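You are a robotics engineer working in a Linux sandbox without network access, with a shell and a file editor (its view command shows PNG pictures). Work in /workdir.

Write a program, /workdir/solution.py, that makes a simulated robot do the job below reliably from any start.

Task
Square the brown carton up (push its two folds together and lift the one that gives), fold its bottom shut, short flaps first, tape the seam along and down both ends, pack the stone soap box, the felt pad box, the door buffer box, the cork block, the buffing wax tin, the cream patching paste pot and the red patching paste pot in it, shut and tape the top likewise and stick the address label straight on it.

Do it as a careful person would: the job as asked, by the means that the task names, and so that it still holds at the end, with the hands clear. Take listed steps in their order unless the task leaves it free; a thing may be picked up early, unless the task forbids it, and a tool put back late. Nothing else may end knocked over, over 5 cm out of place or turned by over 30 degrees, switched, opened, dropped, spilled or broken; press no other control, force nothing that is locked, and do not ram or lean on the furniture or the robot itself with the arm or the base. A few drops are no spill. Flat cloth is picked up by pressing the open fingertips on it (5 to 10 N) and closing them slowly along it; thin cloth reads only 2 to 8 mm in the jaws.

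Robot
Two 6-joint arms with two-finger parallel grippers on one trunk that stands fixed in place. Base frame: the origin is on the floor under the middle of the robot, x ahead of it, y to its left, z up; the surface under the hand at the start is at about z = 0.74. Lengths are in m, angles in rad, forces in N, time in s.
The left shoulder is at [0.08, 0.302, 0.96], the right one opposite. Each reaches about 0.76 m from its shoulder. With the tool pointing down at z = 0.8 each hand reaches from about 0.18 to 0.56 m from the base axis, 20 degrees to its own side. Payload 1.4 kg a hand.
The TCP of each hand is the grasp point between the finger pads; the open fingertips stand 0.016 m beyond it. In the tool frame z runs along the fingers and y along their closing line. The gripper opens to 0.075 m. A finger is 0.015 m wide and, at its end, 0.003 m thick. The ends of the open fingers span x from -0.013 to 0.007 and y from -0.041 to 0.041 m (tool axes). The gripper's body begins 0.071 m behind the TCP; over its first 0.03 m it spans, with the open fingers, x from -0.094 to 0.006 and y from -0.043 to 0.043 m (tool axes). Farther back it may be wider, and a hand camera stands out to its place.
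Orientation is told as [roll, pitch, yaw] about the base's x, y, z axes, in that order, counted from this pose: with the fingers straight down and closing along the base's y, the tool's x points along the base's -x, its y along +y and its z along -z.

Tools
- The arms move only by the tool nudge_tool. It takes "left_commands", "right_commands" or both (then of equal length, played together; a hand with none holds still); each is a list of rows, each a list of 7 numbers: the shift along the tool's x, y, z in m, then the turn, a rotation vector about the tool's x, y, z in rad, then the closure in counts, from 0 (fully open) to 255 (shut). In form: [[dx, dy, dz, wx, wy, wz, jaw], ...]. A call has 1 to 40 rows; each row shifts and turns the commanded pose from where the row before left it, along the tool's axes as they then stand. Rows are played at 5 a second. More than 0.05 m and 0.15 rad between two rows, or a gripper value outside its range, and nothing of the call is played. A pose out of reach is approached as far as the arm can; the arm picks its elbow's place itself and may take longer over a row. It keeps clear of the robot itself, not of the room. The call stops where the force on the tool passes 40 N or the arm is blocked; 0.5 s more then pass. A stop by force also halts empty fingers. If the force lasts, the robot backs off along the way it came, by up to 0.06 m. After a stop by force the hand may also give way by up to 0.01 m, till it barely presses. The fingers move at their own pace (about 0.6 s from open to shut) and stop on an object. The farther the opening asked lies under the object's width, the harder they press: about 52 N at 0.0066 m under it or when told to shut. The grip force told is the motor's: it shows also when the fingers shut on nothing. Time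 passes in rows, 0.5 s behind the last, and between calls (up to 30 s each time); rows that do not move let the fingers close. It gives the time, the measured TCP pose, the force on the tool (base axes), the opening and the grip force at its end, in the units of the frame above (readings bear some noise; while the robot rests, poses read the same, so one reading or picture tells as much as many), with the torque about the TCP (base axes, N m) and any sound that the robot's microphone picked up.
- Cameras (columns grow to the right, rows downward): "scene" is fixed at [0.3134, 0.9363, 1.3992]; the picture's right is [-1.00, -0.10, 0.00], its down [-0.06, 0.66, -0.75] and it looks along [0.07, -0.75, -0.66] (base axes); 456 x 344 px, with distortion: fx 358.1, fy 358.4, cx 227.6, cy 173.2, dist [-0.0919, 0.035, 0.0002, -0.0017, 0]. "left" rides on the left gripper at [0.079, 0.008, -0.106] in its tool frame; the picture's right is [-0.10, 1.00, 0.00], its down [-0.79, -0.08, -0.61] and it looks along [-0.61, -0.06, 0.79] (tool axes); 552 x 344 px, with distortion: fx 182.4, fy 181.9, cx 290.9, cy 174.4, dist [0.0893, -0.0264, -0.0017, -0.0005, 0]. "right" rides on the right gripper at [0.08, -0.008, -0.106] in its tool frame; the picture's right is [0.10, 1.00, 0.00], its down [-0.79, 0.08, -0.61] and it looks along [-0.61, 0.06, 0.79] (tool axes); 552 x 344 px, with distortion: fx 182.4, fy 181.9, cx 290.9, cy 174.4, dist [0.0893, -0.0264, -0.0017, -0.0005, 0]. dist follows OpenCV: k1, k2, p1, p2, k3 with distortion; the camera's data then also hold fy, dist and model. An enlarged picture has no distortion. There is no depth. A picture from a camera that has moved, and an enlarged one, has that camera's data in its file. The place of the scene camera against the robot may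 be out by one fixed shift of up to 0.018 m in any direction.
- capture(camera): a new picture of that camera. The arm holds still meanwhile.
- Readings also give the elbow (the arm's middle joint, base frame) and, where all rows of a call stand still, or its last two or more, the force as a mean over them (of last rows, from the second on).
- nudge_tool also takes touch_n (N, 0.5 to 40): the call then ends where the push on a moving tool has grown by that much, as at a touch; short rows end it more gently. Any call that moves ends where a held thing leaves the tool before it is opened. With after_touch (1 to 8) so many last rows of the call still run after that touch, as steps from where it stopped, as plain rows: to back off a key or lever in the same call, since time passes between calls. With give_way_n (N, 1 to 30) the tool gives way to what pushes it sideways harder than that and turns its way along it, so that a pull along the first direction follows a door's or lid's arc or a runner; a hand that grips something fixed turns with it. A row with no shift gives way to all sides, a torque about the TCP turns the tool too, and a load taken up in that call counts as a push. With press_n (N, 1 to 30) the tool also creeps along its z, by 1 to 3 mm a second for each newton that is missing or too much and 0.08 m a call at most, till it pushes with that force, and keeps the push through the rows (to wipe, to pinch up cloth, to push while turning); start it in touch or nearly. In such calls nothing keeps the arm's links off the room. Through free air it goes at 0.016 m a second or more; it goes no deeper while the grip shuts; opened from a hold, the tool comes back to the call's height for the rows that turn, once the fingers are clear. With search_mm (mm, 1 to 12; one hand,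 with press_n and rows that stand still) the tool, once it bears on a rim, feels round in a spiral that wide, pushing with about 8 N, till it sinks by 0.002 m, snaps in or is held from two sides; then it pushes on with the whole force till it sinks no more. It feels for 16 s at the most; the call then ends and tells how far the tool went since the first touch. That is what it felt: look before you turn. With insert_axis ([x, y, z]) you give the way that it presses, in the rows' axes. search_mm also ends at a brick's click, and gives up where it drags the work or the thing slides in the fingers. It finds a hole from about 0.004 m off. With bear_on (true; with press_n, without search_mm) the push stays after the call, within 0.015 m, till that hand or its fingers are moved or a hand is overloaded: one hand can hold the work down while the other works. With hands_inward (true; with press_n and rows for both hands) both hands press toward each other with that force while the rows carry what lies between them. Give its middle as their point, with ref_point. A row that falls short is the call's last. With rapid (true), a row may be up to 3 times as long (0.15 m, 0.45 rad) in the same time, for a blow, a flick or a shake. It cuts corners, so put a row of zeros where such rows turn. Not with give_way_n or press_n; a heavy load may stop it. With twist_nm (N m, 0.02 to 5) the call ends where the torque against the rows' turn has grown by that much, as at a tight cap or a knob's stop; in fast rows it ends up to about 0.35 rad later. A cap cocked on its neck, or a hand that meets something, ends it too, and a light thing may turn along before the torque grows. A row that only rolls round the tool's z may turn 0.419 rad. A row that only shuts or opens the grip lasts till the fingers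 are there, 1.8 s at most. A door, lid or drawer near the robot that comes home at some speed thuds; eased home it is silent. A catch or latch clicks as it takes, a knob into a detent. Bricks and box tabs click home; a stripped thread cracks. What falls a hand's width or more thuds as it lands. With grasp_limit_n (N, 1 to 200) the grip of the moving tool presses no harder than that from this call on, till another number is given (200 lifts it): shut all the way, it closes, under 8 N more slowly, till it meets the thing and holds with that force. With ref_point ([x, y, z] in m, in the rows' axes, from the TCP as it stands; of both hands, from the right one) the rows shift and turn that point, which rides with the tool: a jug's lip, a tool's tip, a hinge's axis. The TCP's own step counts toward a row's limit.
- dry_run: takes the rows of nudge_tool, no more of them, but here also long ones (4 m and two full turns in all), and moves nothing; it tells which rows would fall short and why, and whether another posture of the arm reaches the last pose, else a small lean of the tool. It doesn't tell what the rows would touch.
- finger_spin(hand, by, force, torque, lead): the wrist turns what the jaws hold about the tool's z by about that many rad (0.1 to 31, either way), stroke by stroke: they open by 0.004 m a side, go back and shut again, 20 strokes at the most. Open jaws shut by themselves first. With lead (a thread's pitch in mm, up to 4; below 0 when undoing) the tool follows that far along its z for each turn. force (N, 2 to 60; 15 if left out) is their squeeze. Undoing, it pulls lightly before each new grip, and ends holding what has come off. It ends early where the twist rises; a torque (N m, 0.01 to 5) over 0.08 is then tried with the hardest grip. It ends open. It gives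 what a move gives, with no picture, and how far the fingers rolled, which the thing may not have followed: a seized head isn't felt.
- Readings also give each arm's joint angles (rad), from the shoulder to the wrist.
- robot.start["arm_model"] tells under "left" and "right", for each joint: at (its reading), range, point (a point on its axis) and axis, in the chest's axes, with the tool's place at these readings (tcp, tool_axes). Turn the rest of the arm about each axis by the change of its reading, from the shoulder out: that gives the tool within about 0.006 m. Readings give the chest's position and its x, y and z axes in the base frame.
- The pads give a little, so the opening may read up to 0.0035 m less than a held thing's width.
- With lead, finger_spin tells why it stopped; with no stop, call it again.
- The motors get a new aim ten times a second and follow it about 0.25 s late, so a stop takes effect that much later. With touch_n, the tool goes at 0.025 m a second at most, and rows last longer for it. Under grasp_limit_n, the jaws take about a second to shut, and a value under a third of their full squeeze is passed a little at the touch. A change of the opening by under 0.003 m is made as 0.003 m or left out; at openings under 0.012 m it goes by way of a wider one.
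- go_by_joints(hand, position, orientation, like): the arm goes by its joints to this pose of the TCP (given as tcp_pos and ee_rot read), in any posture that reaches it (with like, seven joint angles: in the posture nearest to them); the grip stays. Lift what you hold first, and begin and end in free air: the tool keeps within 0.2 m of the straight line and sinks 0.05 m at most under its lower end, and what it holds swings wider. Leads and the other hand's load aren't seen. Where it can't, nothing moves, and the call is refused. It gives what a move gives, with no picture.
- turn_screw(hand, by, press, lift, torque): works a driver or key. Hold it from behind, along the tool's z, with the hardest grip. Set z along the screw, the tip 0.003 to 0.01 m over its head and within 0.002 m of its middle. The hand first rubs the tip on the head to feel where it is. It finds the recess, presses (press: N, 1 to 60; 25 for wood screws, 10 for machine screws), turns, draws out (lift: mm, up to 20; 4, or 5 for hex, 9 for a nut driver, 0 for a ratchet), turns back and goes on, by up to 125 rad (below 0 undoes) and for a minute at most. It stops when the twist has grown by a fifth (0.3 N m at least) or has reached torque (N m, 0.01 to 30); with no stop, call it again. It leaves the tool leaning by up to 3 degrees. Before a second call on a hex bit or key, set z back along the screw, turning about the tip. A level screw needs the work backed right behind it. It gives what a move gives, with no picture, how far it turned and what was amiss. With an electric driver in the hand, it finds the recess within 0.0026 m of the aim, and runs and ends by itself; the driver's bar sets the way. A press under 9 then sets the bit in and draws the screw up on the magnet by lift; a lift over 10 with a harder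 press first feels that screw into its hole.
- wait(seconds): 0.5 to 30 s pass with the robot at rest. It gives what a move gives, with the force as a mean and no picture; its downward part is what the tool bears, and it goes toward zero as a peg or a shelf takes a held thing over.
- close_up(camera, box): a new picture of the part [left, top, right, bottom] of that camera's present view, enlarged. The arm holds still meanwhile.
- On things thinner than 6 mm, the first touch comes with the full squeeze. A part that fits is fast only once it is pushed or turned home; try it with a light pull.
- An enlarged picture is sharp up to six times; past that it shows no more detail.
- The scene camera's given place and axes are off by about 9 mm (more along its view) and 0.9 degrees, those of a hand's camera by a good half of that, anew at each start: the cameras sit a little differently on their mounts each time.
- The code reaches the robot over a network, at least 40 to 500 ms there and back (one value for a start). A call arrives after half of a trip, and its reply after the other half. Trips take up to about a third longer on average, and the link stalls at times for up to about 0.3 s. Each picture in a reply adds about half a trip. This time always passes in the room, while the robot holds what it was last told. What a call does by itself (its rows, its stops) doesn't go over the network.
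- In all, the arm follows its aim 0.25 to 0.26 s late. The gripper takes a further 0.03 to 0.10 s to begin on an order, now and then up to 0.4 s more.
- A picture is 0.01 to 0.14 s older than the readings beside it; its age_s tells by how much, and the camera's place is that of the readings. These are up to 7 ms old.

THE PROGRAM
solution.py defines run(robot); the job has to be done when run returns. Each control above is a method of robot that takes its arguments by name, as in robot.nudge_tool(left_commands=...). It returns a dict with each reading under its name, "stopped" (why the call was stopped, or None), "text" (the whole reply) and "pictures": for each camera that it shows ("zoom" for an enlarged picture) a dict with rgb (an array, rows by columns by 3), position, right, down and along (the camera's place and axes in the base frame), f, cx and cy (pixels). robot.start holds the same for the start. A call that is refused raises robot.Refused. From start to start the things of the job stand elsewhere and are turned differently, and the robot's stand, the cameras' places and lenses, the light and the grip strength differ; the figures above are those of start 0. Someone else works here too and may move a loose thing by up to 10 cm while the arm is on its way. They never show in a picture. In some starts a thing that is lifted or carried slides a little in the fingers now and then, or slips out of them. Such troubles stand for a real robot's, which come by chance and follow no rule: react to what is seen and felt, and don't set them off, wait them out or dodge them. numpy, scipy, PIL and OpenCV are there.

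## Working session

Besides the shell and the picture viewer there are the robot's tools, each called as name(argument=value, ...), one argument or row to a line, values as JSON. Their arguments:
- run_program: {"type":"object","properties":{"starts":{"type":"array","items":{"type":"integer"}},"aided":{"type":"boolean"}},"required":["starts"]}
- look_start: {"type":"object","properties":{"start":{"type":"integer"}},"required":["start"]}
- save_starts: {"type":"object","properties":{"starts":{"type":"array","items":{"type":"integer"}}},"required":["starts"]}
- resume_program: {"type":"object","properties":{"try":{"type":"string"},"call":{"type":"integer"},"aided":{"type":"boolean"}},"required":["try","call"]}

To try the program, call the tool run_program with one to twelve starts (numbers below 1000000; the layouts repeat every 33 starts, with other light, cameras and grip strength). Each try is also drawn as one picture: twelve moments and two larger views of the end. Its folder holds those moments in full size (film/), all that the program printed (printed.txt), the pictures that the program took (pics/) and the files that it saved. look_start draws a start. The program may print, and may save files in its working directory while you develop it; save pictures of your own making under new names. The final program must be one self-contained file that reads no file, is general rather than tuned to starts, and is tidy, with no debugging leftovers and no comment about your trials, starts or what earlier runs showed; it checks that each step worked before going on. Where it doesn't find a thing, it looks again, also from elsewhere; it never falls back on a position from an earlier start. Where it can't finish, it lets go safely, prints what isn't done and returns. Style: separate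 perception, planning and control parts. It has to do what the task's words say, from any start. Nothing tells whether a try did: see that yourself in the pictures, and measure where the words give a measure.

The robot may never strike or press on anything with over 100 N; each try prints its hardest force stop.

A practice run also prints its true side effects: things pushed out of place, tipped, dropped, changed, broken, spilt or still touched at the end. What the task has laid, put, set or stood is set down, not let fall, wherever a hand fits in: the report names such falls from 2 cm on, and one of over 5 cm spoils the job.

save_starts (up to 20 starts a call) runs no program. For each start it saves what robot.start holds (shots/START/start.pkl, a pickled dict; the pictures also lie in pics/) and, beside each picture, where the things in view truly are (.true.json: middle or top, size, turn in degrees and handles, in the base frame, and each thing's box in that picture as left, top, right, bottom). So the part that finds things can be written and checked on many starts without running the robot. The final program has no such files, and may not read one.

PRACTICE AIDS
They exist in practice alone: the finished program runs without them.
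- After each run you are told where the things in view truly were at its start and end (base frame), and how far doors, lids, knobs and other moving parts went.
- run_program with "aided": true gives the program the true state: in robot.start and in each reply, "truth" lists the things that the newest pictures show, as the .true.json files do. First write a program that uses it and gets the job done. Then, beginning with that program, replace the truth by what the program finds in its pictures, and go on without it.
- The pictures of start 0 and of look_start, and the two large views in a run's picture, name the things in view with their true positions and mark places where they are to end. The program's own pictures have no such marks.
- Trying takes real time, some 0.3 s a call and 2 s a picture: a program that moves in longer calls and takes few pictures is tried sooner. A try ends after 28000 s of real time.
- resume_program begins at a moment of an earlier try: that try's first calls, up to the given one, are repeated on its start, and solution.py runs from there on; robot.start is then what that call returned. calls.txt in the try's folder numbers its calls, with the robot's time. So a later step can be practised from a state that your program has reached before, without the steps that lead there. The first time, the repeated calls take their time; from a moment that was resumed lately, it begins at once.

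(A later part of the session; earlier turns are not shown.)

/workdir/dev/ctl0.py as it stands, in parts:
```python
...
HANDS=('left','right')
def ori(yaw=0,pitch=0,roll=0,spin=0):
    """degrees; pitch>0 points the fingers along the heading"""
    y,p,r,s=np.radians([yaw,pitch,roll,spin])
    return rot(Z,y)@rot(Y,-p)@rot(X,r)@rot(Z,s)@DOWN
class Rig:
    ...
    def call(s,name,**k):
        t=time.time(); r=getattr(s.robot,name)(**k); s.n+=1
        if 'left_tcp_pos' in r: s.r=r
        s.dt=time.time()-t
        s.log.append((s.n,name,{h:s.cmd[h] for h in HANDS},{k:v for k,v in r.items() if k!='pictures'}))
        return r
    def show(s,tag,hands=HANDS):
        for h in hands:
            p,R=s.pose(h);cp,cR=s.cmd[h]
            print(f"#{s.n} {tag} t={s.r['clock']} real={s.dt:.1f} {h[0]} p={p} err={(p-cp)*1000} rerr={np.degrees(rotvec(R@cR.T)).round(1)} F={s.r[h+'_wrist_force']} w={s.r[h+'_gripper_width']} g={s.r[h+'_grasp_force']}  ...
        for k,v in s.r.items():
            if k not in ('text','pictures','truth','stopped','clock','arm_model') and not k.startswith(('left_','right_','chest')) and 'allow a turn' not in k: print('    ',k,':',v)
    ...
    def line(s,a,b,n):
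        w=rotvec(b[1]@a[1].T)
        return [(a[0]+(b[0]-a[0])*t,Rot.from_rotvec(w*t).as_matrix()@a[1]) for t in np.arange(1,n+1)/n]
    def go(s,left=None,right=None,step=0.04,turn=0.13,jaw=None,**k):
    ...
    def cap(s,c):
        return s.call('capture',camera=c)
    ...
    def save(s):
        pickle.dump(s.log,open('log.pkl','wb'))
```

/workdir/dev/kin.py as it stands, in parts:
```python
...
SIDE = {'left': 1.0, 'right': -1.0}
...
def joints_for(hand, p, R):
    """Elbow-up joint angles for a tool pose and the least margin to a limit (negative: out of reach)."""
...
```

```bash
cd /workdir; head -32 runs/004_start0/printed.txt; ls runs/004_start0/pics | grep png; cat > dev/mos.py <<'E'
import sys,glob,cv2,numpy as np,os
# usage: mos.py rundir cols scale idx...   (idx = prefix of picture file); hand pictures are turned upright
d=sys.argv[1];cols=int(sys.argv[2]);sc=float(sys.argv[3]);ims=[]
fs=[]
for a in sys.argv[4:]:
    if '-' in a and a.replace('-','').isdigit():
        lo,hi=map(int,a.split('-'))
        for i in range(lo,hi+1): fs+=sorted(glob.glob(f'{d}/pics/{i:03d}_*.png'))
    elif a.isdigit(): fs+=sorted(glob.glob(f'{d}/pics/{int(a):03d}_*.png'))
    else: fs+=sorted(glob.glob(f'{d}/{a}'))
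for f in fs:
    im=cv2.imread(f)
    im=cv2.resize(im,None,fx=sc,fy=sc,interpolation=cv2.INTER_CUBIC if sc>1 else cv2.INTER_AREA)
    cv2.putText(im,os.path.basename(f)[:-4],(4,16),0,0.5,(255,0,255),1,cv2.LINE_AA);ims.append(im)
H=max(i.shape[0] for i in ims);W=max(i.shape[1] for i in ims)
ims=[cv2.copyMakeBorder(i,0,H-i.shape[0],0,W-i.shape[1],0) for i in ims]
while len(ims)%cols: ims.append(np.zeros_like(ims[0]))
cv2.imwrite('/workdir/tmp/m.png',np.vstack([np.hstack(ims[i:i+cols]) for i in range(0,len(ims),cols)]))
E
python3 dev/mos.py runs/004_start0 3 1.1 3-11
```

```text
#1 a t=1.8 real=2.0 l p=[0.3515 0.3233 0.9698] err=[-8.5  3.3 -0.2] rerr=[ 0.   1.3 -0.1] F=[-6.1, 1.9, -2.8] w=0.0749 g=0.0 stop=None
#1 a t=1.8 real=2.0 r p=[ 0.3563 -0.2188  0.9638] err=[-3.7  1.2 -6.2] rerr=[-0.3  1.7 -2.2] F=[2.8, -0.3, -0.5] w=0.0749 g=0.1 stop=None
#2 hold t=2.7 real=1.1 l p=[0.3539 0.323  0.9702] err=[-6.1  3.   0.2] rerr=[ 0.   0.7 -0.1] F=[-4.7, 0.9, -1.7] w=0.0749 g=0.1 stop=None
#2 hold t=2.7 real=1.1 r p=[ 0.3567 -0.2205  0.9639] err=[-3.3 -0.5 -6.1] rerr=[-0.4  1.6 -0.7] F=[2.4, 0.3, -0.2] w=0.0749 g=0.2 stop=None
#3 hold t=3.5 real=0.9 l p=[0.3539 0.323  0.9702] err=[-6.1  3.   0.2] rerr=[ 0.   0.7 -0.1] F=[-3.3, 1.8, -2.0] w=0.0749 g=0.1 stop=None
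#3 hold t=3.5 real=0.9 r p=[ 0.3567 -0.2205  0.9639] err=[-3.3 -0.5 -6.1] rerr=[-0.4  1.6 -0.7] F=[2.3, 0.1, 0.0] w=0.0749 g=0.1 stop=None
#4 hold t=4.3 real=0.9 l p=[0.354  0.323  0.9702] err=[-6.   3.   0.2] rerr=[ 0.   0.7 -0.1] F=[-5.3, 0.6, -1.7] w=0.0749 g=0.1 stop=None
#4 hold t=4.3 real=0.9 r p=[ 0.3567 -0.2205  0.964 ] err=[-3.3 -0.5 -6. ] rerr=[-0.4  1.6 -0.7] F=[2.7, 1.1, 0.1] w=0.0749 g=0.1 stop=None
#6 cap t=4.3 real=0.8 l p=[0.354  0.323  0.9702] err=[-6.   3.   0.2] rerr=[ 0.   0.7 -0.1] F=[-5.3, 0.6, -1.7] w=0.0749 g=0.1 stop=None
#6 cap t=4.3 real=0.8 r p=[ 0.3567 -0.2205  0.964 ] err=[-3.3 -0.5 -6. ] rerr=[-0.4  1.6 -0.7] F=[2.7, 1.1, 0.1] w=0.0749 g=0.1 stop=None
#7 [0.005, 0, 0] t=5.5 real=0.9 r p=[ 0.3597 -0.2208  0.9664] err=[-5.3 -0.8 -3.6] rerr=[-0.3  1.  -0.6] F=[-4.0, -0.1, -2.5] w=0.0749 g=0.1 stop=None
#8 [0.005, 0, 0] t=6.3 real=1.2 r p=[ 0.3669 -0.2195  0.9721] err=[-3.1  0.5  2.1] rerr=[ 0.1 -0.5 -0.5] F=[-6.5, -0.8, -1.9] w=0.0749 g=0.0 stop=None
#9 [0.005, 0, 0] t=7.2 real=0.8 r p=[ 0.3718 -0.2186  0.9711] err=[-3.2  1.4  1.1] rerr=[ 0.1 -0.6 -0.3] F=[-6.5, -1.6, -2.5] w=0.0749 g=0.1 stop=None
#10 [-0.005, 0, 0] t=8.0 real=0.7 r p=[ 0.3719 -0.2184  0.9707] err=[1.9 1.6 0.7] rerr=[ 0.1 -0.5 -0.3] F=[1.4, 0.9, 1.1] w=0.0749 g=0.1 stop=None
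#11 [-0.005, 0, 0] t=8.8 real=0.8 r p=[ 0.3672 -0.2189  0.9668] err=[ 2.2  1.1 -3.2] rerr=[-0.2  0.5 -0.2] F=[6.7, 2.0, 2.7] w=0.0749 g=0.0 stop=None
#12 [-0.005, 0, 0] t=9.6 real=0.7 r p=[ 0.3615 -0.22    0.9671] err=[ 1.5  0.  -2.9] rerr=[-0.3  0.8 -0.1] F=[6.7, 1.9, 2.2] w=0.0749 g=0.1 stop=None
#13 [0, 0, -0.005] t=10.5 real=0.7 r p=[ 0.3597 -0.2204  0.9623] err=[-0.3 -0.4 -2.7] rerr=[-0.3  1.2 -0.1] F=[6.1, 1.4, 2.5] w=0.0749 g=0.1 stop=None
#14 [0, 0, -0.005] t=11.3 real=0.7 r p=[ 0.3603 -0.2198  0.9583] err=[ 0.3  0.2 -1.7] rerr=[-0.3  1.  -0.1] F=[5.0, 0.6, 2.1] w=0.0749 g=0.0 stop=None
#15 [0, 0, -0.005] t=12.1 real=1.4 r p=[ 0.3595 -0.2203  0.9529] err=[-0.5 -0.3 -2.1] rerr=[-0.3  1.1 -0.1] F=[5.6, 1.6, 2.9] w=0.0749 g=0.1 stop=None
#16 [0, 0, 0.005] t=12.9 real=0.7 r p=[ 0.36   -0.2198  0.953 ] err=[ 0.   0.2 -7. ] rerr=[-0.3  1.  -0.1] F=[1.5, -0.3, -1.4] w=0.0749 g=0.1 stop=None
#17 [0, 0, 0.005] t=13.8 real=0.8 r p=[ 0.3596 -0.2204  0.9562] err=[-0.4 -0.4 -8.8] rerr=[-0.3  1.1 -0.1] F=[-0.9, 0.1, -3.9] w=0.0749 g=0.1 stop=None
#18 [0, 0, 0.005] t=14.6 real=0.8 r p=[ 0.3595 -0.2206  0.9602] err=[-0.5 -0.6 -9.8] rerr=[-0.3  1.2 -0.1] F=[0.4, -0.5, -3.2] w=0.0749 g=0.0 stop=None
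#19 [0, 0.005, 0] t=15.4 real=0.8 r p=[ 0.3595 -0.2188  0.962 ] err=[-0.5 -3.8 -8. ] rerr=[-0.3  1.2  0.1] F=[-1.6, -2.4, -3.2] w=0.0749 g=0.1 stop=None
#20 [0, 0.005, 0] t=16.4 real=0.8 r p=[ 0.359  -0.2137  0.963 ] err=[-1.  -3.7 -7. ] rerr=[-0.3  0.8  0.3] F=[-1.8, -0.3, -3.6] w=0.0749 g=0.0 stop=None
#21 [0, 0.005, 0] t=17.2 real=1.3 r p=[ 0.359  -0.208   0.9645] err=[-1.  -3.  -5.5] rerr=[-0.1  0.7  0.3] F=[-2.2, -2.4, -3.6] w=0.0749 g=0.0 stop=None
#22 [0, -0.005, 0] t=18.1 real=0.7 r p=[ 0.3593 -0.2097  0.9645] err=[-0.7  0.3 -5.5] rerr=[-0.1  0.7 -0. ] F=[0.7, 1.2, -0.6] w=0.0749 g=0.0 stop=None
#23 [0, -0.005, 0] t=18.9 real=0.8 r p=[ 0.36   -0.2121  0.9646] err=[ 0.   2.9 -5.4] rerr=[-0.1  0.6 -0.2] F=[-0.7, 1.5, -0.9] w=0.0749 g=0.1 stop=None
#24 [0, -0.005, 0] t=19.7 real=0.7 r p=[ 0.3612 -0.2165  0.9649] err=[ 1.2  3.5 -5.1] rerr=[-0.2  0.6 -0.2] F=[5.0, 1.9, 0.8] w=0.0749 g=0.1 stop=None
  !! out of reach right -0.185 (array([0.1794, 1.1219, 0.2997, 1.72  , 1.5708, 0.0048]), np.float64(-0.1849522108303594))
#25 b t=21.1 real=1.2 l p=[0.3551 0.3226 0.9707] err=[-4.9  2.6  0.7] rerr=[ 0.   0.5 -0.2] F=[-2.9, 0.8, -1.3] w=0.0749 g=0.0 stop=None
#25 b t=21.1 real=1.2 r p=[ 0.4947 -0.2177  0.9333] err=[-5.3  2.3  3.3] rerr=[ 0.3 -3.3 -0.5] F=[-11.8, -2.3, -4.8] w=0.0749 g=0.1 stop=None
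     right hand out of reach, approached as far as the arm can : row 4 (row 4: joint 4 at its end (1 is at the shoulder); short by 0.013 m and 0.017 rad)
000_left.png
000_right.png
000_scene.png
005_right.png
006_left.png
029_right.png
030_zoom.png
033_right.png
034_zoom.png
036_right.png
037_zoom.png
039_right.png
042_right.png
043_left.png
```

View /workdir/tmp/m.png

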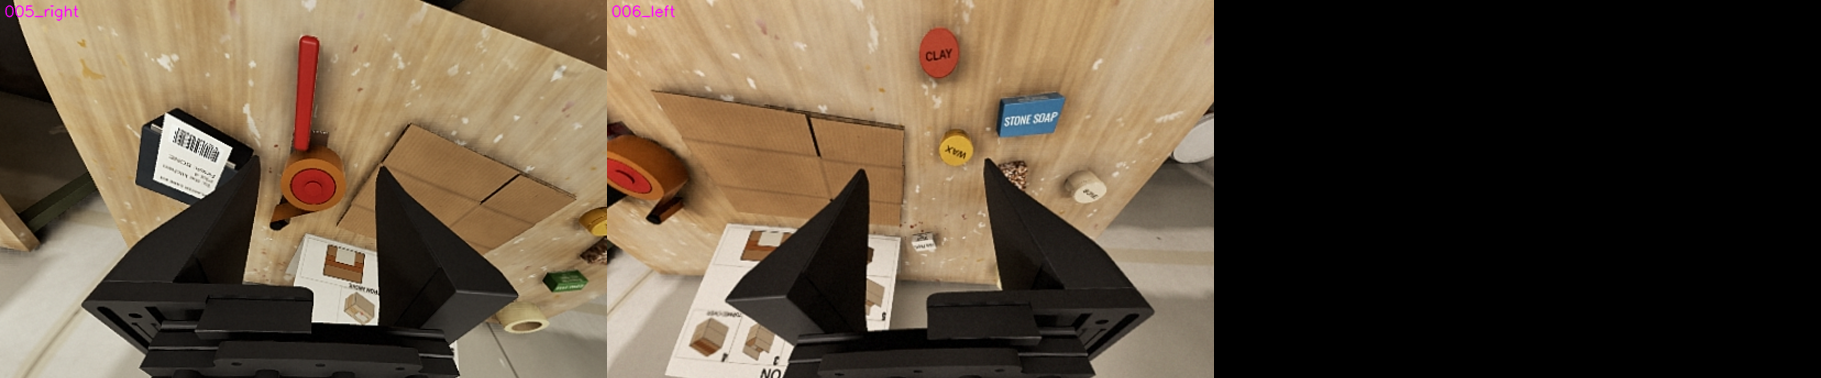

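```bash
cd /workdir; python3 dev/mos.py runs/004_start0 3 1.1 29-43
```

```text
(no output)
```

View /workdir/tmp/m.png

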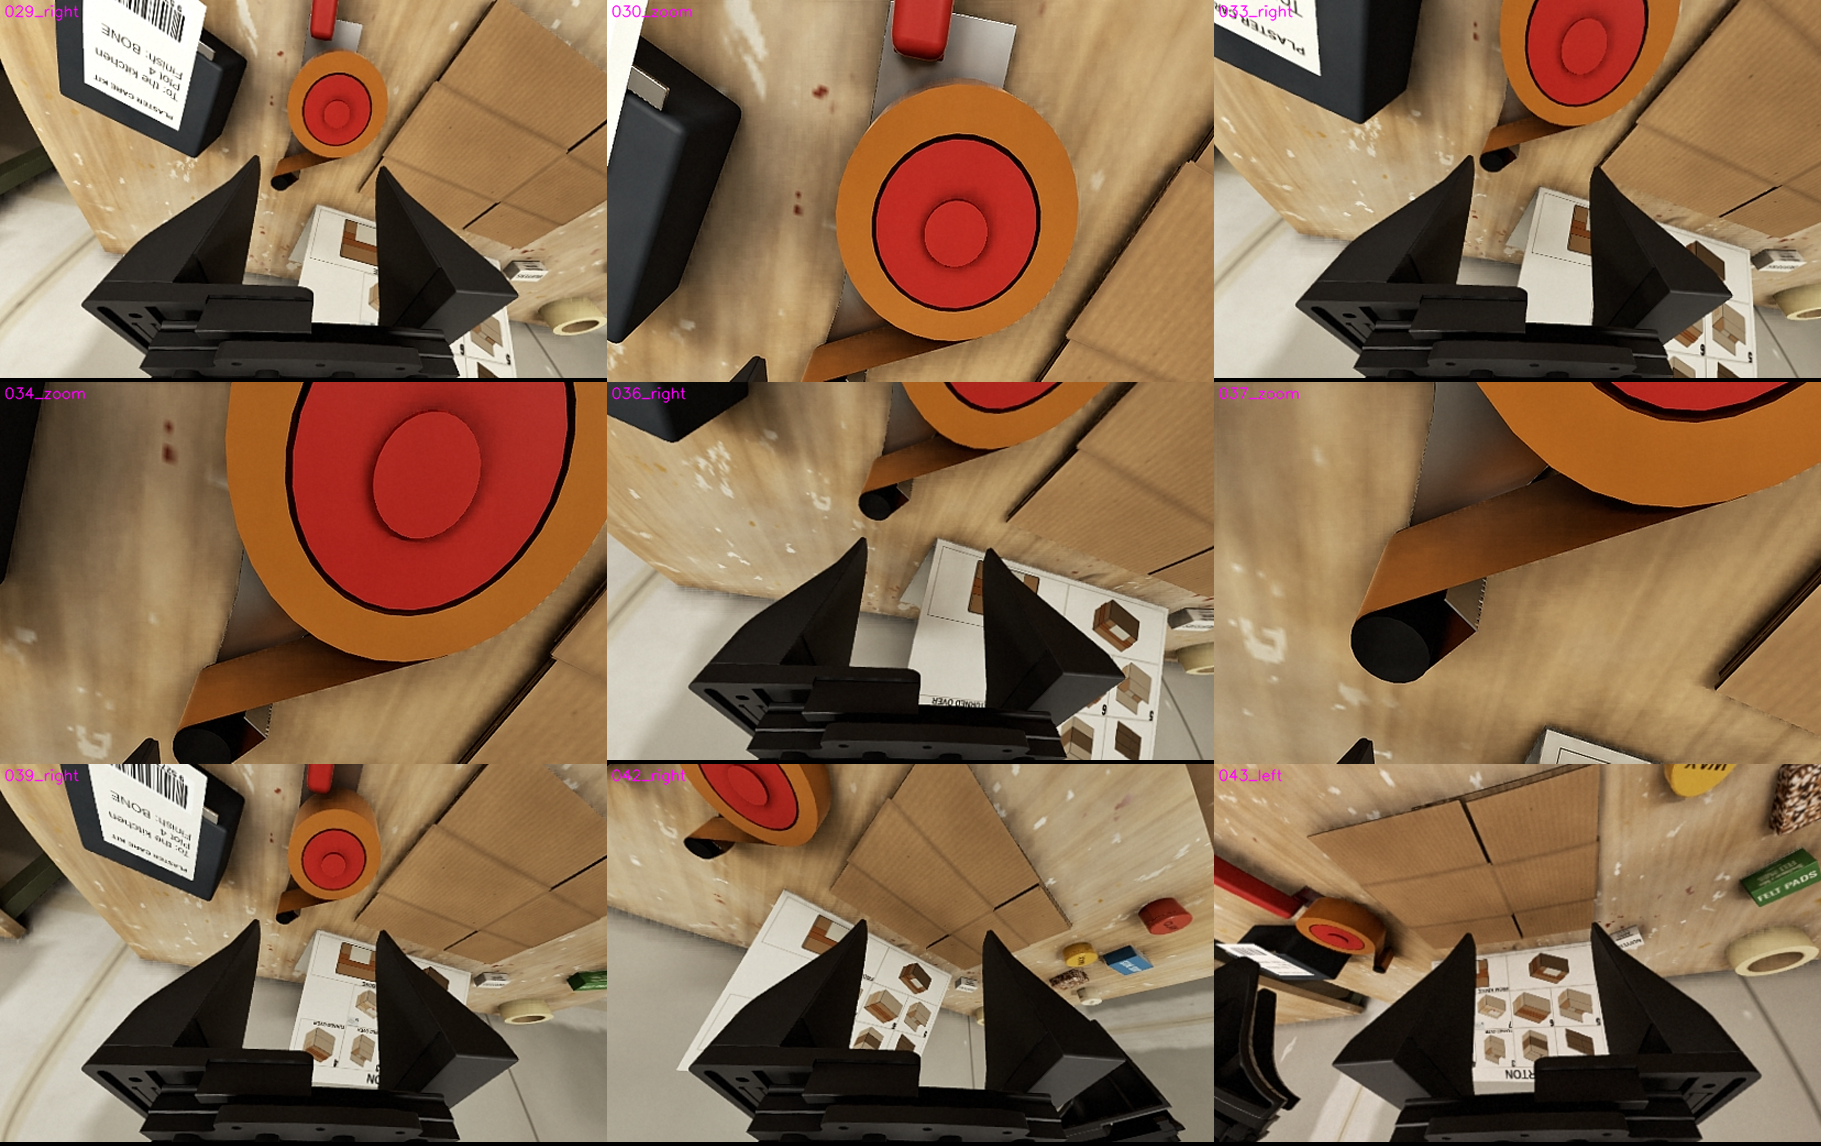

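```bash
cd /workdir; cat > solution.py <<'E'
import sys; sys.path.insert(0,'/workdir/dev')
from ctl0 import *
def run(robot):
    g=Rig(robot); shots=[]
    rng=np.random.default_rng(1)
    def rand(h):
        s=SIDE[h]
        while True:
            p=np.array([rng.uniform(.3,.52),s*rng.uniform(.16,.45),rng.uniform(.88,1.05)])
            R=ori(rng.uniform(-50,50)-s*10,rng.uniform(-10,45),rng.uniform(-25,25),rng.uniform(-60,60))
            if joints_for(h,p,R)[1]>0.12 and abs((p-R[:,2]*.17-R[:,0]*.05)[1])>.15 and min(joints_for(h,*w)[1] for w in g.line(g.cmd[h],(p,R),8))>0.0: return p,R
    g.go(right=([0.36,-0.25,0.97],ori(10,15)),left=([0.36,0.3,0.97],ori(0,15)))
    for i in range(22):
        g.go(left=rand('left'),right=rand('right'))
        g.call('wait',seconds=0.5)
        g.show('p')
        for h in HANDS:
            r=g.cap(h); shots.append((h,r['pictures'][h],{k:v for k,v in g.r.items() if k!='pictures'},g.cmd[h]))
    pickle.dump((robot.start,shots),open('shots.pkl','wb'))
    g.save()
E
```

```text
(no output)
```

run_program(
  starts=[0,9,17],
  aided=true,
)

```text
start 0: the program ran to its end; ended at 94 s after 89 calls; force stops 0; side effects: none; picture: runs/005_start0/film.png
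truly, at the start (base frame, m): brown carton middle [0.524, 0.149, 0.742], turned -98.0 degrees; stone soap box middle [0.393, 0.456, 0.754], turned 95.0 degrees; brown carton inside top [0.479, 0.155, 0.818], turned -98.0 degrees; felt pad box middle [0.63, 0.489, 0.756], turned 123.0 degrees; door buffer box middle [0.712, 0.297, 0.752], turned -74.0 degrees; cork block middle [0.512, 0.465, 0.753], turned -77.0 degrees; buffing wax tin middle [0.443, 0.357, 0.755], turned -114.0 degrees; patching paste pot middle [0.518, 0.586, 0.76], turned 57.0 degrees; patching paste pot middle [0.315, 0.327, 0.76], turned 96.0 degrees; address label middle [0.481, -0.379, 0.815], turned -108.0 degrees; brown carton back bottom flap middle [0.415, 0.013, 0.751], turned to 0.0 degrees (shut 90.0, open 0.0); brown carton back wall middle [0.503, 0.001, 0.751], turned to 178.0 degrees (shut 90.0, open 0.0); brown carton front bottom flap middle [0.436, 0.161, 0.742], turned to 0.0 degrees (shut 90.0, open 0.0); brown carton left bottom flap middle [0.444, 0.195, 0.748], turned to 0.0 degrees (shut 90.0, open 0.0); red tape gun middle [0.454, -0.219, 0.769], turned 7.0 degrees; brown carton back top flap middle [0.591, -0.012, 0.751], turned to 0.0 degrees (shut 90.0, open 0.0)
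truly, at the end (base frame, m): brown carton middle [0.524, 0.149, 0.742], turned -98.0 degrees; stone soap box middle [0.393, 0.456, 0.754], turned 95.0 degrees; brown carton inside top [0.479, 0.155, 0.818], turned -98.0 degrees; felt pad box middle [0.63, 0.489, 0.756], turned 123.0 degrees; door buffer box middle [0.712, 0.297, 0.752], turned -74.0 degrees; cork block middle [0.512, 0.465, 0.753], turned -77.0 degrees; buffing wax tin middle [0.443, 0.357, 0.755], turned -114.0 degrees; patching paste pot middle [0.518, 0.586, 0.76], turned 57.0 degrees; patching paste pot middle [0.315, 0.327, 0.76], turned 96.0 degrees; address label middle [0.481, -0.379, 0.815], turned -108.0 degrees; brown carton left bottom flap middle [0.444, 0.195, 0.748], turned to 0.0 degrees (shut 90.0, open 0.0); label feeder middle [0.506, -0.387, 0.777], turned -108.0 degrees; brown carton front bottom flap middle [0.436, 0.161, 0.742], turned to 0.0 degrees (shut 90.0, open 0.0); brown carton left wall middle [0.528, 0.184, 0.748], turned to 2.0 degrees (shut 90.0, open 0.0); brown carton left top flap middle [0.612, 0.172, 0.748], turned to 0.0 degrees (shut 90.0, open 0.0); red tape gun middle [0.454, -0.219, 0.769], turned 7.0 degrees
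truly, parts that move: brown carton back bottom flap turns from 90 (shut) to 0 (open) degrees: 0 at the start, 0 to 0 on the way, 0 at the end; brown carton back wall turns from 90 (shut) to 0 (open) degrees: 178 at the start, 178 to 178 on the way, 178 at the end; brown carton front bottom flap turns from 90 (shut) to 0 (open) degrees: 0 at the start, 0 to 0 on the way, 0 at the end; brown carton left bottom flap turns from 90 (shut) to 0 (open) degrees: 0 at the start, 0 to 0 on the way, 0 at the end; brown carton back top flap turns from 90 (shut) to 0 (open) degrees: 0 at the start, 0 to 0 on the way, 0 at the end; brown carton left wall turns from 90 (shut) to 0 (open) degrees: 2 at the start, 2 to 2 on the way, 2 at the end; brown carton right bottom flap turns from 90 (shut) to 0 (open) degrees: -0 at the start, -0 to -0 on the way, -0 at the end; brown carton left top flap turns from 90 (shut) to 0 (open) degrees: 0 at the start, 0 to 0 on the way, 0 at the end
.0 stop=None
#55 p t=59.2 real=1.7 r p=[ 0.3586 -0.2482  0.8934] err=[ 0.4453 -4.5849 -3.2117] rerr=[-0.6  1.3 -1.3] F=[4.6, -2.3, 0.6] w=0.0749 g=0.1 stop=None
#59 p t=64.0 real=1.2 l p=[0.487  0.2791 0.8948] err=[-5.3771 -2.3384  0.8523] rerr=[0.4 0.7 0.4] F=[-7.0, 0.3, -0.4] w=0.0749 g=0.0 stop=None
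#59 p t=64.0 real=1.2 r p=[ 0.4421 -0.4311  0.9423] err=[0.0413 3.5029 2.9047] rerr=[ 0.7 -1.2 -0.3] F=[-7.6, 1.9, -2.6] w=0.0749 g=0.0 stop=None
#63 p t=67.7 real=1.3 l p=[0.4269 0.3212 0.9623] err=[ 5.83   -0.4486 -2.5277] rerr=[-0.9 -0.2  0.4] F=[4.5, 0.4, 0.5] w=0.0749 g=0.1 stop=None
#63 p t=67.7 real=1.3 r p=[ 0.4792 -0.1769  0.9374] err=[-5.0437 -0.6971 -8.1498] rerr=[-0.1  2.   0.5] F=[-0.6, -0.3, -1.7] w=0.0749 g=0.0 stop=None
#67 p t=72.2 real=2.2 l p=[0.3217 0.2384 0.9764] err=[ 4.1126 -0.4177 -1.5809] rerr=[ 0.8  0.1 -0.8] F=[5.7, -0.6, 0.7] w=0.0749 g=0.0 stop=None
#67 p t=72.2 real=2.2 r p=[ 0.3575 -0.2977  0.9678] err=[ 3.9316  5.5617 -0.9774] rerr=[ 1.  -0.4 -0.1] F=[3.7, 2.5, 1.4] w=0.0749 g=0.1 stop=None
#71 p t=77.2 real=1.0 l p=[0.3596 0.4211 0.9691] err=[-1.5267 -3.5782  1.5236] rerr=[-0.7 -0.2 -0. ] F=[-4.7, -2.2, -1.5] w=0.0749 g=0.0 stop=None
#71 p t=77.2 real=1.0 r p=[ 0.5026 -0.3543  0.9114] err=[-0.6763 -1.6237  4.094 ] rerr=[-0.8 -0.7  0.5] F=[-8.6, 1.8, -1.9] w=0.0749 g=0.2 stop=None
#75 p t=82.1 real=1.1 l p=[0.4504 0.2213 0.9326] err=[ 1.7508  2.1669 -7.4696] rerr=[ 0.6  1.  -0.3] F=[7.8, 1.4, 0.1] w=0.0749 g=0.0 stop=None
#75 p t=82.1 real=1.1 r p=[ 0.3845 -0.4449  0.9453] err=[ 0.0166  1.4574 -3.7181] rerr=[0.5 1.1 0.6] F=[5.5, -1.1, 1.3] w=0.0749 g=0.0 stop=None
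#79 p t=86.3 real=1.5 l p=[0.3755 0.3199 0.9448] err=[ 4.6414  2.7965 -3.3945] rerr=[0.6 0.5 0.3] F=[5.6, 1.8, 0.6] w=0.0749 g=0.0 stop=None
#79 p t=86.3 real=1.5 r p=[ 0.3082 -0.1897  0.9138] err=[-0.2791 -3.1027 -1.8993] rerr=[-0.5  0.  -0.9] F=[-4.8, 0.9, -0.5] w=0.0749 g=0.0 stop=None
#83 p t=89.7 real=2.1 l p=[0.4484 0.2872 0.9521] err=[-1.5165 -0.3816  1.3086] rerr=[-0.4 -0.4 -0.7] F=[-8.1, 0.4, -2.8] w=0.0749 g=0.0 stop=None
#83 p t=89.7 real=2.1 r p=[ 0.3824 -0.31    0.9092] err=[-3.7089  4.6646  2.3602] rerr=[ 0.9  0.3 -0.3] F=[-3.2, 1.1, -0.2] w=0.0749 g=0.0 stop=None
#87 p t=94.0 real=1.5 l p=[0.4228 0.3268 0.8958] err=[ 0.4842  0.4434 -6.5709] rerr=[ 0.4  1.2 -0.7] F=[3.4, 0.9, -0.1] w=0.0749 g=0.1 stop=None
#87 p t=94.0 real=1.5 r p=[ 0.3588 -0.4384  0.923 ] err=[-4.5183  0.8397 -1.8848] rerr=[-0.6  0.7 -0.4] F=[-3.5, 4.2, -1.7] w=0.0749 g=0.1 stop=None

start 9: the program ran to its end; ended at 92 s after 89 calls; force stops 0; side effects: none; picture: runs/005_start9/film.png
truly, at the start (base frame, m): brown carton middle [0.498, -0.03, 0.742], turned -98.0 degrees; stone soap box middle [0.429, 0.272, 0.754], turned -140.0 degrees; brown carton inside top [0.454, -0.024, 0.818], turned -98.0 degrees; felt pad box middle [0.559, 0.254, 0.756], turned 136.0 degrees; door buffer box middle [0.51, 0.42, 0.752], turned 135.0 degrees; cork block middle [0.682, 0.232, 0.753], turned 36.0 degrees; buffing wax tin middle [0.374, 0.162, 0.755], turned 38.0 degrees; patching paste pot middle [0.417, 0.404, 0.76], turned 57.0 degrees; patching paste pot middle [0.702, 0.341, 0.76], turned -101.0 degrees; address label middle [0.611, -0.557, 0.815], turned -79.0 degrees; brown carton front bottom flap middle [0.41, -0.018, 0.742], turned to 0.0 degrees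 (shut 90.0, open 0.0); brown carton back bottom flap middle [0.389, -0.166, 0.751], turned to 0.0 degrees (shut 90.0, open 0.0); brown carton left bottom flap middle [0.419, 0.016, 0.748], turned to 0.0 degrees (shut 90.0, open 0.0); brown carton back wall middle [0.477, -0.179, 0.751], turned to 178.0 degrees (shut 90.0, open 0.0); brown carton left wall middle [0.503, 0.005, 0.748], turned to 2.0 degrees (shut 90.0, open 0.0); brown carton right wall middle [0.472, -0.214, 0.744], turned to 2.0 degrees (shut 90.0, open 0.0)
truly, at the end (base frame, m): stone soap box middle [0.429, 0.272, 0.754], turned -140.0 degrees; brown carton inside top [0.454, -0.024, 0.818], turned -98.0 degrees; felt pad box middle [0.559, 0.254, 0.756], turned 136.0 degrees; door buffer box middle [0.51, 0.42, 0.752], turned 135.0 degrees; cork block middle [0.682, 0.232, 0.753], turned 36.0 degrees; buffing wax tin middle [0.374, 0.162, 0.755], turned 38.0 degrees; patching paste pot middle [0.417, 0.404, 0.76], turned 57.0 degrees; patching paste pot middle [0.702, 0.341, 0.76], turned -101.0 degrees; address label middle [0.611, -0.557, 0.815], turned -79.0 degrees; red tape gun middle [0.504, -0.369, 0.769], turned 7.0 degrees; brown carton right bottom flap middle [0.388, -0.202, 0.744], turned to -0.0 degrees (shut 90.0, open 0.0); brown carton right wall middle [0.472, -0.214, 0.744], turned to 2.0 degrees (shut 90.0, open 0.0); brown carton back bottom flap middle [0.389, -0.166, 0.751], turned to 0.0 degrees (shut 90.0, open 0.0); label feeder middle [0.637, -0.552, 0.777], turned -79.0 degrees; brown carton left bottom flap middle [0.419, 0.016, 0.748], turned to 0.0 degrees (shut 90.0, open 0.0); brown carton back wall middle [0.477, -0.179, 0.751], turned to 178.0 degrees (shut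 90.0, open 0.0)
truly, parts that move: brown carton front bottom flap turns from 90 (shut) to 0 (open) degrees: 0 at the start, 0 to 0 on the way, 0 at the end; brown carton back bottom flap turns from 90 (shut) to 0 (open) degrees: 0 at the start, 0 to 0 on the way, 0 at the end; brown carton left bottom flap turns from 90 (shut) to 0 (open) degrees: 0 at the start, 0 to 0 on the way, 0 at the end; brown carton back wall turns from 90 (shut) to 0 (open) degrees: 178 at the start, 178 to 178 on the way, 178 at the end; brown carton left wall turns from 90 (shut) to 0 (open) degrees: 2 at the start, 2 to 2 on the way, 2 at the end; brown carton right wall turns from 90 (shut) to 0 (open) degrees: 2 at the start, 2 to 2 on the way, 2 at the end; brown carton back top flap turns from 90 (shut) to 0 (open) degrees: 0 at the start, 0 to 0 on the way, 0 at the end; brown carton right bottom flap turns from 90 (shut) to 0 (open) degrees: -0 at the start, -0 to -0 on the way, -0 at the end
 -3.8] w=0.075 g=0.0 stop=None
#55 p t=58.1 real=2.2 r p=[ 0.3593 -0.2464  0.8949] err=[ 1.1453 -2.7849 -1.7117] rerr=[-0.5  0.9 -1.1] F=[4.6, -1.4, 1.3] w=0.075 g=0.0 stop=None
#59 p t=62.7 real=1.4 l p=[0.4857 0.2805 0.8947] err=[-6.6771 -0.9384  0.7523] rerr=[0.3 0.8 0.6] F=[-5.4, -1.1, -0.4] w=0.075 g=0.0 stop=None
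#59 p t=62.7 real=1.4 r p=[ 0.4425 -0.431   0.941 ] err=[0.4413 3.6029 1.6047] rerr=[ 0.9 -0.9 -0.2] F=[-7.8, 2.4, -2.0] w=0.075 g=0.0 stop=None
#63 p t=66.1 real=1.3 l p=[0.4272 0.3202 0.9607] err=[ 6.13   -1.4486 -4.1277] rerr=[-0.8 -0.3  0.3] F=[3.3, 0.0, 0.8] w=0.075 g=0.1 stop=None
#63 p t=66.1 real=1.3 r p=[ 0.4814 -0.1754  0.9434] err=[-2.8437  0.8029 -2.1498] rerr=[0.1 1.1 0.7] F=[0.5, 0.6, -0.6] w=0.075 g=0.1 stop=None
#67 p t=70.5 real=2.0 l p=[0.3233 0.2398 0.977 ] err=[ 5.7126  0.9823 -0.9809] rerr=[ 0.9 -0.4 -0.5] F=[5.1, -1.0, 2.5] w=0.075 g=0.1 stop=None
#67 p t=70.5 real=2.0 r p=[ 0.3595 -0.3     0.9681] err=[ 5.9316  3.2617 -0.6774] rerr=[ 1.  -0.6 -0.1] F=[2.6, 0.5, 2.7] w=0.075 g=0.0 stop=None
#71 p t=75.3 real=1.0 l p=[0.3603 0.4203 0.9684] err=[-0.8267 -4.3782  0.8236] rerr=[-0.6 -0.3  0.4] F=[-5.7, -2.5, -2.0] w=0.075 g=0.0 stop=None
#71 p t=75.3 real=1.0 r p=[ 0.502  -0.3539  0.9106] err=[-1.2763 -1.2237  3.294 ] rerr=[-0.9 -0.9  0.5] F=[-9.7, 2.3, -1.4] w=0.075 g=0.1 stop=None
#75 p t=80.0 real=1.5 l p=[0.4497 0.2221 0.9333] err=[ 1.0508  2.9669 -6.7696] rerr=[ 0.8  0.8 -0.2] F=[5.8, 1.6, 0.7] w=0.075 g=0.1 stop=None
#75 p t=80.0 real=1.5 r p=[ 0.3829 -0.447   0.9474] err=[-1.5834 -0.6426 -1.6181] rerr=[-0.1  1.2  0.3] F=[3.6, -1.2, 0.6] w=0.075 g=0.1 stop=None
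#79 p t=84.0 real=1.6 l p=[0.3755 0.3193 0.9465] err=[ 4.6414  2.1965 -1.6945] rerr=[0.8 0.1 0.7] F=[5.6, 2.4, 0.3] w=0.075 g=0.1 stop=None
#79 p t=84.0 real=1.6 r p=[ 0.3078 -0.1896  0.9139] err=[-0.6791 -3.0027 -1.7993] rerr=[-0.8 -0.1 -0.7] F=[-5.5, 0.4, -2.0] w=0.075 g=0.1 stop=None
#83 p t=87.2 real=1.1 l p=[0.448  0.2873 0.9509] err=[-1.9165 -0.2816  0.1086] rerr=[-0.6 -0.7 -0.8] F=[-7.5, 1.1, -3.0] w=0.075 g=0.1 stop=None
#83 p t=87.2 real=1.1 r p=[ 0.3804 -0.311   0.9084] err=[-5.7089  3.6646  1.5602] rerr=[ 0.7  0.4 -0.3] F=[-3.7, 1.1, -0.2] w=0.075 g=0.1 stop=None
#87 p t=91.8 real=2.1 l p=[0.4212 0.3262 0.8968] err=[-1.1158 -0.1566 -5.5709] rerr=[ 0.6  1.2 -0.7] F=[4.2, 1.1, -0.5] w=0.075 g=0.1 stop=None
#87 p t=91.8 real=2.1 r p=[ 0.3589 -0.4389  0.9229] err=[-4.4183  0.3397 -1.9848] rerr=[-0.6  0.8 -0.3] F=[-3.7, 5.3, -1.7] w=0.075 g=0.0 stop=None

start 17: the program ran to its end; ended at 132 s after 89 calls; force stops 0; side effects: none; picture: runs/005_start17/film.png
truly, at the start (base frame, m): brown carton middle [0.427, 0.029, 0.742], turned -80.0 degrees; stone soap box middle [0.631, 0.442, 0.754], turned -2.0 degrees; brown carton inside top [0.383, 0.021, 0.818], turned -80.0 degrees; felt pad box middle [0.422, 0.213, 0.756], turned -161.0 degrees; door buffer box middle [0.434, 0.411, 0.752], turned 170.0 degrees; cork block middle [0.376, 0.324, 0.753], turned 8.0 degrees; buffing wax tin middle [0.537, 0.215, 0.755], turned -62.0 degrees; patching paste pot middle [0.646, 0.364, 0.76], turned 171.0 degrees; patching paste pot middle [0.608, 0.025, 0.76], turned 65.0 degrees; address label middle [0.498, -0.498, 0.815], turned -105.0 degrees; red tape gun middle [0.454, -0.319, 0.769], turned 7.0 degrees; label feeder middle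 [0.523, -0.505, 0.777], turned -105.0 degrees; brown carton right bottom flap middle [0.375, -0.168, 0.744], turned to -0.0 degrees (shut 90.0, open 0.0); brown carton back bottom flap middle [0.365, -0.134, 0.751], turned to 0.0 degrees (shut 90.0, open 0.0); brown carton back wall middle [0.453, -0.119, 0.751], turned to 178.0 degrees (shut 90.0, open 0.0); brown carton back top flap middle [0.54, -0.103, 0.751], turned to 0.0 degrees (shut 90.0, open 0.0)
truly, at the end (base frame, m): stone soap box middle [0.631, 0.442, 0.754], turned -2.0 degrees; brown carton inside top [0.383, 0.021, 0.818], turned -80.0 degrees; felt pad box middle [0.422, 0.213, 0.756], turned -161.0 degrees; door buffer box middle [0.434, 0.411, 0.752], turned 170.0 degrees; cork block middle [0.376, 0.324, 0.753], turned 8.0 degrees; buffing wax tin middle [0.537, 0.215, 0.755], turned -62.0 degrees; patching paste pot middle [0.646, 0.364, 0.76], turned 171.0 degrees; patching paste pot middle [0.608, 0.025, 0.76], turned 65.0 degrees; address label middle [0.498, -0.498, 0.815], turned -105.0 degrees; red tape gun middle [0.454, -0.319, 0.769], turned 7.0 degrees; label feeder middle [0.523, -0.505, 0.777], turned -105.0 degrees; brown carton left top flap middle [0.505, 0.078, 0.748], turned to 0.0 degrees (shut 90.0, open 0.0); brown carton left wall middle [0.421, 0.063, 0.748], turned to 2.0 degrees (shut 90.0, open 0.0); brown carton right bottom flap middle [0.375, -0.168, 0.744], turned to -0.0 degrees (shut 90.0, open 0.0); brown carton left bottom flap middle [0.337, 0.049, 0.748], turned to 0.0 degrees (shut 90.0, open 0.0); brown carton front top flap middle [0.514, 0.044, 0.742], turned to 0.0 degrees (shut 90.0, open 0.0)
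truly, parts that move: brown carton right bottom flap turns from 90 (shut) to 0 (open) degrees: -0 at the start, -0 to -0 on the way, -0 at the end; brown carton back bottom flap turns from 90 (shut) to 0 (open) degrees: 0 at the start, 0 to 0 on the way, 0 at the end; brown carton back wall turns from 90 (shut) to 0 (open) degrees: 178 at the start, 178 to 178 on the way, 178 at the end; brown carton back top flap turns from 90 (shut) to 0 (open) degrees: 0 at the start, 0 to 0 on the way, 0 at the end; brown carton left wall turns from 90 (shut) to 0 (open) degrees: 2 at the start, 2 to 2 on the way, 2 at the end; brown carton front bottom flap turns from 90 (shut) to 0 (open) degrees: 0 at the start, 0 to 0 on the way, 0 at the end; brown carton right wall turns from 90 (shut) to 0 (open) degrees: 2 at the start, 2 to 2 on the way, 2 at the end; brown carton left bottom flap turns from 90 (shut) to 0 (open) degrees: 0 at the start, 0 to 0 on the way, 0 at the end
 g=0.0 stop=None
#55 p t=82.3 real=2.0 r p=[ 0.3593 -0.2478  0.8943] err=[ 1.1453 -4.1849 -2.3117] rerr=[-0.5  1.1 -1.1] F=[4.7, -0.9, 0.5] w=0.075 g=0.2 stop=None
#59 p t=88.7 real=2.0 l p=[0.4857 0.2784 0.8938] err=[-6.6771 -3.0384 -0.1477] rerr=[0.4 1.  0.3] F=[-4.9, -1.2, -0.4] w=0.075 g=0.1 stop=None
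#59 p t=88.7 real=2.0 r p=[ 0.4417 -0.4316  0.9416] err=[-0.3587  3.0029  2.2047] rerr=[ 0.9 -1.2 -0.2] F=[-7.9, 1.6, -1.9] w=0.075 g=0.1 stop=None
#63 p t=93.9 real=2.6 l p=[0.4265 0.3215 0.9622] err=[ 5.43   -0.1486 -2.6277] rerr=[-0.9 -0.5  0.4] F=[4.0, 0.3, 0.8] w=0.075 g=0.0 stop=None
#63 p t=93.9 real=2.6 r p=[ 0.4773 -0.1774  0.9377] err=[-6.9437 -1.1971 -7.8498] rerr=[-0.5  2.5  0.8] F=[-2.2, -1.1, -2.4] w=0.075 g=0.0 stop=None
#67 p t=100.3 real=2.1 l p=[0.3224 0.2386 0.9768] err=[ 4.8126 -0.2177 -1.1809] rerr=[ 1.1 -0.1 -0.7] F=[4.6, -0.1, 0.9] w=0.075 g=0.0 stop=None
#67 p t=100.3 real=2.1 r p=[ 0.3586 -0.2982  0.9693] err=[5.0316 5.0617 0.5226] rerr=[ 1.2 -0.2 -0.1] F=[3.9, 2.2, 1.8] w=0.075 g=0.0 stop=None
#71 p t=107.1 real=2.7 l p=[0.361  0.4201 0.9689] err=[-0.1267 -4.5782  1.3236] rerr=[-0.5 -0.   0.2] F=[-2.1, -2.5, -1.5] w=0.075 g=0.0 stop=None
#71 p t=107.1 real=2.7 r p=[ 0.5029 -0.3544  0.9107] err=[-0.3763 -1.7237  3.394 ] rerr=[-1.  -0.9  0.6] F=[-7.4, 1.3, -1.9] w=0.075 g=0.0 stop=None
#75 p t=113.4 real=2.0 l p=[0.4485 0.2237 0.9336] err=[-0.1492  4.5669 -6.4696] rerr=[ 1.   1.3 -0.5] F=[7.1, 1.5, 0.5] w=0.075 g=0.0 stop=None
#75 p t=113.4 real=2.0 r p=[ 0.3849 -0.447   0.9452] err=[ 0.4166 -0.6426 -3.8181] rerr=[0.2 1.1 0.5] F=[5.5, -2.8, 1.2] w=0.075 g=0.1 stop=None
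#79 p t=119.3 real=1.6 l p=[0.3766 0.3182 0.9477] err=[ 5.7414  1.0965 -0.4945] rerr=[0.8 0.1 0.3] F=[5.4, 1.4, 0.8] w=0.075 g=0.1 stop=None
#79 p t=119.3 real=1.6 r p=[ 0.3071 -0.1893  0.9109] err=[-1.3791 -2.7027 -4.7993] rerr=[-0.9 -0.  -0.7] F=[-3.8, -0.7, -0.7] w=0.075 g=0.0 stop=None
#83 p t=124.3 real=1.5 l p=[0.4478 0.2876 0.9511] err=[-2.1165  0.0184  0.3086] rerr=[-0.7 -0.6 -0.5] F=[-7.0, 1.3, -2.6] w=0.075 g=0.1 stop=None
#83 p t=124.3 real=1.5 r p=[ 0.3798 -0.3109  0.9056] err=[-6.3089  3.7646 -1.2398] rerr=[ 1.   0.6 -0.1] F=[-4.4, 1.0, -0.7] w=0.075 g=0.1 stop=None
#87 p t=130.4 real=2.2 l p=[0.4211 0.326  0.8965] err=[-1.2158 -0.3566 -5.8709] rerr=[ 0.4  1.3 -0.9] F=[5.5, 0.5, 0.3] w=0.075 g=0.0 stop=None
#87 p t=130.4 real=2.2 r p=[ 0.3579 -0.4387  0.9232] err=[-5.4183  0.5397 -1.6848] rerr=[-0.5  0.6 -0.4] F=[-3.4, 5.2, -1.7] w=0.075 g=0.1 stop=None
```

```bash
cd /workdir; ls -la --time-style=full-iso runs/*/printed.txt runs/*/solution.py
```

```text
-rw-r--r-- 1 agent agent 13674 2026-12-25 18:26:07.764243494 +0000 runs/003_start8/printed.txt
-rw-r--r-- 1 agent agent   937 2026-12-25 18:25:59.290357382 +0000 runs/003_start8/solution.py
-rw-r--r-- 1 agent agent  5897 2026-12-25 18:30:20.376447930 +0000 runs/004_start0/printed.txt
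-rw-r--r-- 1 agent agent  1167 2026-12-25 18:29:43.872365845 +0000 runs/004_start0/solution.py
-rw-r--r-- 1 agent agent  6442 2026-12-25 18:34:43.288268139 +0000 runs/005_start0/printed.txt
-rw-r--r-- 1 agent agent   975 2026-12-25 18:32:03.843126227 +0000 runs/005_start0/solution.py
-rw-r--r-- 1 agent agent  6402 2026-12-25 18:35:30.272270385 +0000 runs/005_start17/printed.txt
-rw-r--r-- 1 agent agent   975 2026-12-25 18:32:04.849574157 +0000 runs/005_start17/solution.py
-rw-r--r-- 1 agent agent  6394 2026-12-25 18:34:43.432555944 +0000 runs/005_start9/printed.txt
-rw-r--r-- 1 agent agent   975 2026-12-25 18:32:07.632583704 +0000 runs/005_start9/solution.py
```

```bash
cd /workdir/dev; cat > cam0.py <<'E'
import cv2, numpy as np
from kin import *
class View:
    def __init__(s,pic):
        s.rgb=pic.get('rgb'); s.p=np.array(pic['position'],float)
        R=np.array([pic['right'],pic['down'],pic['along']],float).T
        u,_,v=np.linalg.svd(R); s.R=u@v
        s.K=np.array([[pic['f'],0,pic['cx']],[0,pic.get('fy',pic['f']),pic['cy']],[0,0,1.]])
        s.D=np.array(pic.get('dist',np.zeros(5)),float)
    def project(s,P,p=None,R=None):
        p=s.p if p is None else p; R=s.R if R is None else R
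        c=(np.asarray(P,float)-p)@R
        z=np.maximum(c[...,2],1e-4);x=c[...,0]/z;y=c[...,1]/z
        r2=np.minimum(x*x+y*y,3.6);k1,k2,p1,p2,k3=s.D
        g=1+r2*(k1+r2*(k2+r2*k3))
        u=x*g+2*p1*x*y+p2*(r2+2*x*x);v=y*g+p1*(r2+2*y*y)+2*p2*x*y
        return np.stack([s.K[0,0]*u+s.K[0,2],s.K[1,1]*v+s.K[1,2]],-1)
    def local(s,uv):
        uv=np.asarray(uv,float).reshape(-1,1,2)
        n=cv2.undistortPointsIter(uv,s.K,s.D,None,None,(3,30,1e-8)).reshape(-1,2)
        return np.c_[n,np.ones(len(n))]
    def onplane(s,uv,z):
        d=s.local(uv)@s.R.T
        return s.p+d*((z-s.p[2])/d[:,2])[:,None]
    def ortho(s,z,x0,x1,y0,y1,res,img=None,interp=cv2.INTER_LINEAR):
        """x up, y left"""
        xs=x1-np.arange(int((x1-x0)/res))*res; ys=y1-np.arange(int((y1-y0)/res))*res
        P=np.stack([*np.meshgrid(xs,ys,indexing='ij'),np.full((len(xs),len(ys)),z)],-1)
        uv=s.project(P).astype(np.float32)
        uv[((P-s.p)@s.R[:,2])<0.01]=-10
        return cv2.remap(s.rgb if img is None else img,uv[...,0],uv[...,1],interp)
def load(d,n):
    import glob,json
    f=[x for x in glob.glob(f'{d}/pics/{n:03d}_*.png')][0]
    pic=json.load(open(f[:-4]+'.json'));pic['rgb']=cv2.imread(f)[...,::-1].copy()
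    return View(pic)
E
cat > calib_study.py <<'E'
import pickle,sys,itertools
from cam0 import *
from scipy.optimize import least_squares
from scipy.sparse import lil_matrix
np.set_printoptions(precision=2,suppress=True,linewidth=170)
d=sys.argv[1]
start,shots=pickle.load(open(d+'/shots.pkl','rb'))
X0,X1,Y0,Y1,RES=0.2,0.85,-0.75,0.75,0.001
sift=cv2.SIFT_create(contrastThreshold=0.015)
V=[];F=[]
for h,pic,r,cmd in shots:
    v=View(pic);V.append(v)
    hsv=cv2.cvtColor(v.rgb,cv2.COLOR_RGB2HSV)
    m=(cv2.GaussianBlur(v.rgb.max(2),(0,0),1)>110).astype(np.uint8)*255
    m=cv2.erode(m,np.ones((7,7),np.uint8),borderValue=0)
    o=v.ortho(0.74,X0,X1,Y0,Y1,RES,interp=cv2.INTER_CUBIC);mo=v.ortho(0.74,X0,X1,Y0,Y1,RES,m)
    xs=X1-np.arange(o.shape[0])*RES;ys=Y1-np.arange(o.shape[1])*RES
    dist=np.hypot(xs[:,None]-v.p[0],ys[None]-v.p[1])
    mo[dist>1.3*(v.p[2]-.74)]=0
    for t in start['truth']:
        if 'centre' in t:
            rad=0.05 if 'carton' not in t['name'] else 0.1
            if 'gun' in t['name']: rad=0.0
            cv2.circle(mo,(int((Y1-t['centre'][1])/RES),int((X1-t['centre'][0])/RES)),int(rad/RES),0,-1)
    kp,de=sift.detectAndCompute(o[...,2].copy(),(mo>200).astype(np.uint8))
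    kp=[k for k in kp if k.size<20]
    for k in kp: k.angle=0
    kp=list({k.pt:k for k in kp}.values())
    kp,de=sift.compute(o[...,2].copy(),kp)
    P=np.array([[X1-k.pt[1]*RES,Y1-k.pt[0]*RES,0.74] for k in kp]).reshape(-1,3)
    F.append((P,de,v.local(v.project(P)) if len(P) else None))
M=[]
for i,j in itertools.combinations(range(len(V)),2):
    if len(F[i][0])<10 or len(F[j][0])<10: continue
    D=np.linalg.norm(F[i][0][:,None]-F[j][0][None],axis=2)
    a,b=F[i][1],F[j][1]
    E=np.sqrt(np.maximum((a*a).sum(1)[:,None]+(b*b).sum(1)[None]-2*a@b.T,0));E[D>0.07]=1e4
    o=np.argsort(E,1);ii=np.arange(len(E))
    ok=(E[ii,o[:,0]]<0.75*E[ii,o[:,1]])&(E[ii,o[:,0]]<280)
    if ok.sum()<12: continue
    a,b=ii[ok],o[ok,0]
    H,inl=cv2.findHomography(F[i][0][a,:2],F[j][0][b,:2],cv2.RANSAC,0.0012)
    if H is None or inl.sum()<12: continue
    inl=inl.ravel()>0
    sel=np.random.permutation(inl.sum())[:25]
    M.append((i,j,F[i][2][a[inl]][sel],F[j][2][b[inl]][sel]))
print(len(M),'pairs',np.bincount([m[0] for m in M]+[m[1] for m in M],minlength=len(V)))
pickle.dump((M,[(h,View({k:v for k,v in pic.items() if k!='rgb'}),r,cmd) for h,pic,r,cmd in shots],start),open(d+'/matches.pkl','wb'))
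E
for s in 0 9 17; do python3 calib_study.py ../runs/005_start$s; done
```

```text
344 pairs [14 18 19 19 14 21 18 20 12 16 14 20 18 18  9 18 19 18 16 15 16 18 21 18 12 19 12 18 11 20 14  5  8 19 17  8 18  6  4 17 19 20 16 16]
383 pairs [19 19 20  6 18 19 19 19 15  9 20 18 20 16 17 16 19 18 21 16 21 19 21 18 20 17 19 16 20 19 21  3 22 20 20 10 21 14  9 17 21 19 19 16]
341 pairs [17 19 18 14 10 19 16 19 16 15 17 19 19 20  7 16 16 19 16 16 17 20 19 18  5 20 15 17  8 19 19  0 12 20 13 15 12 16 10 15 19 20 17  8]
```

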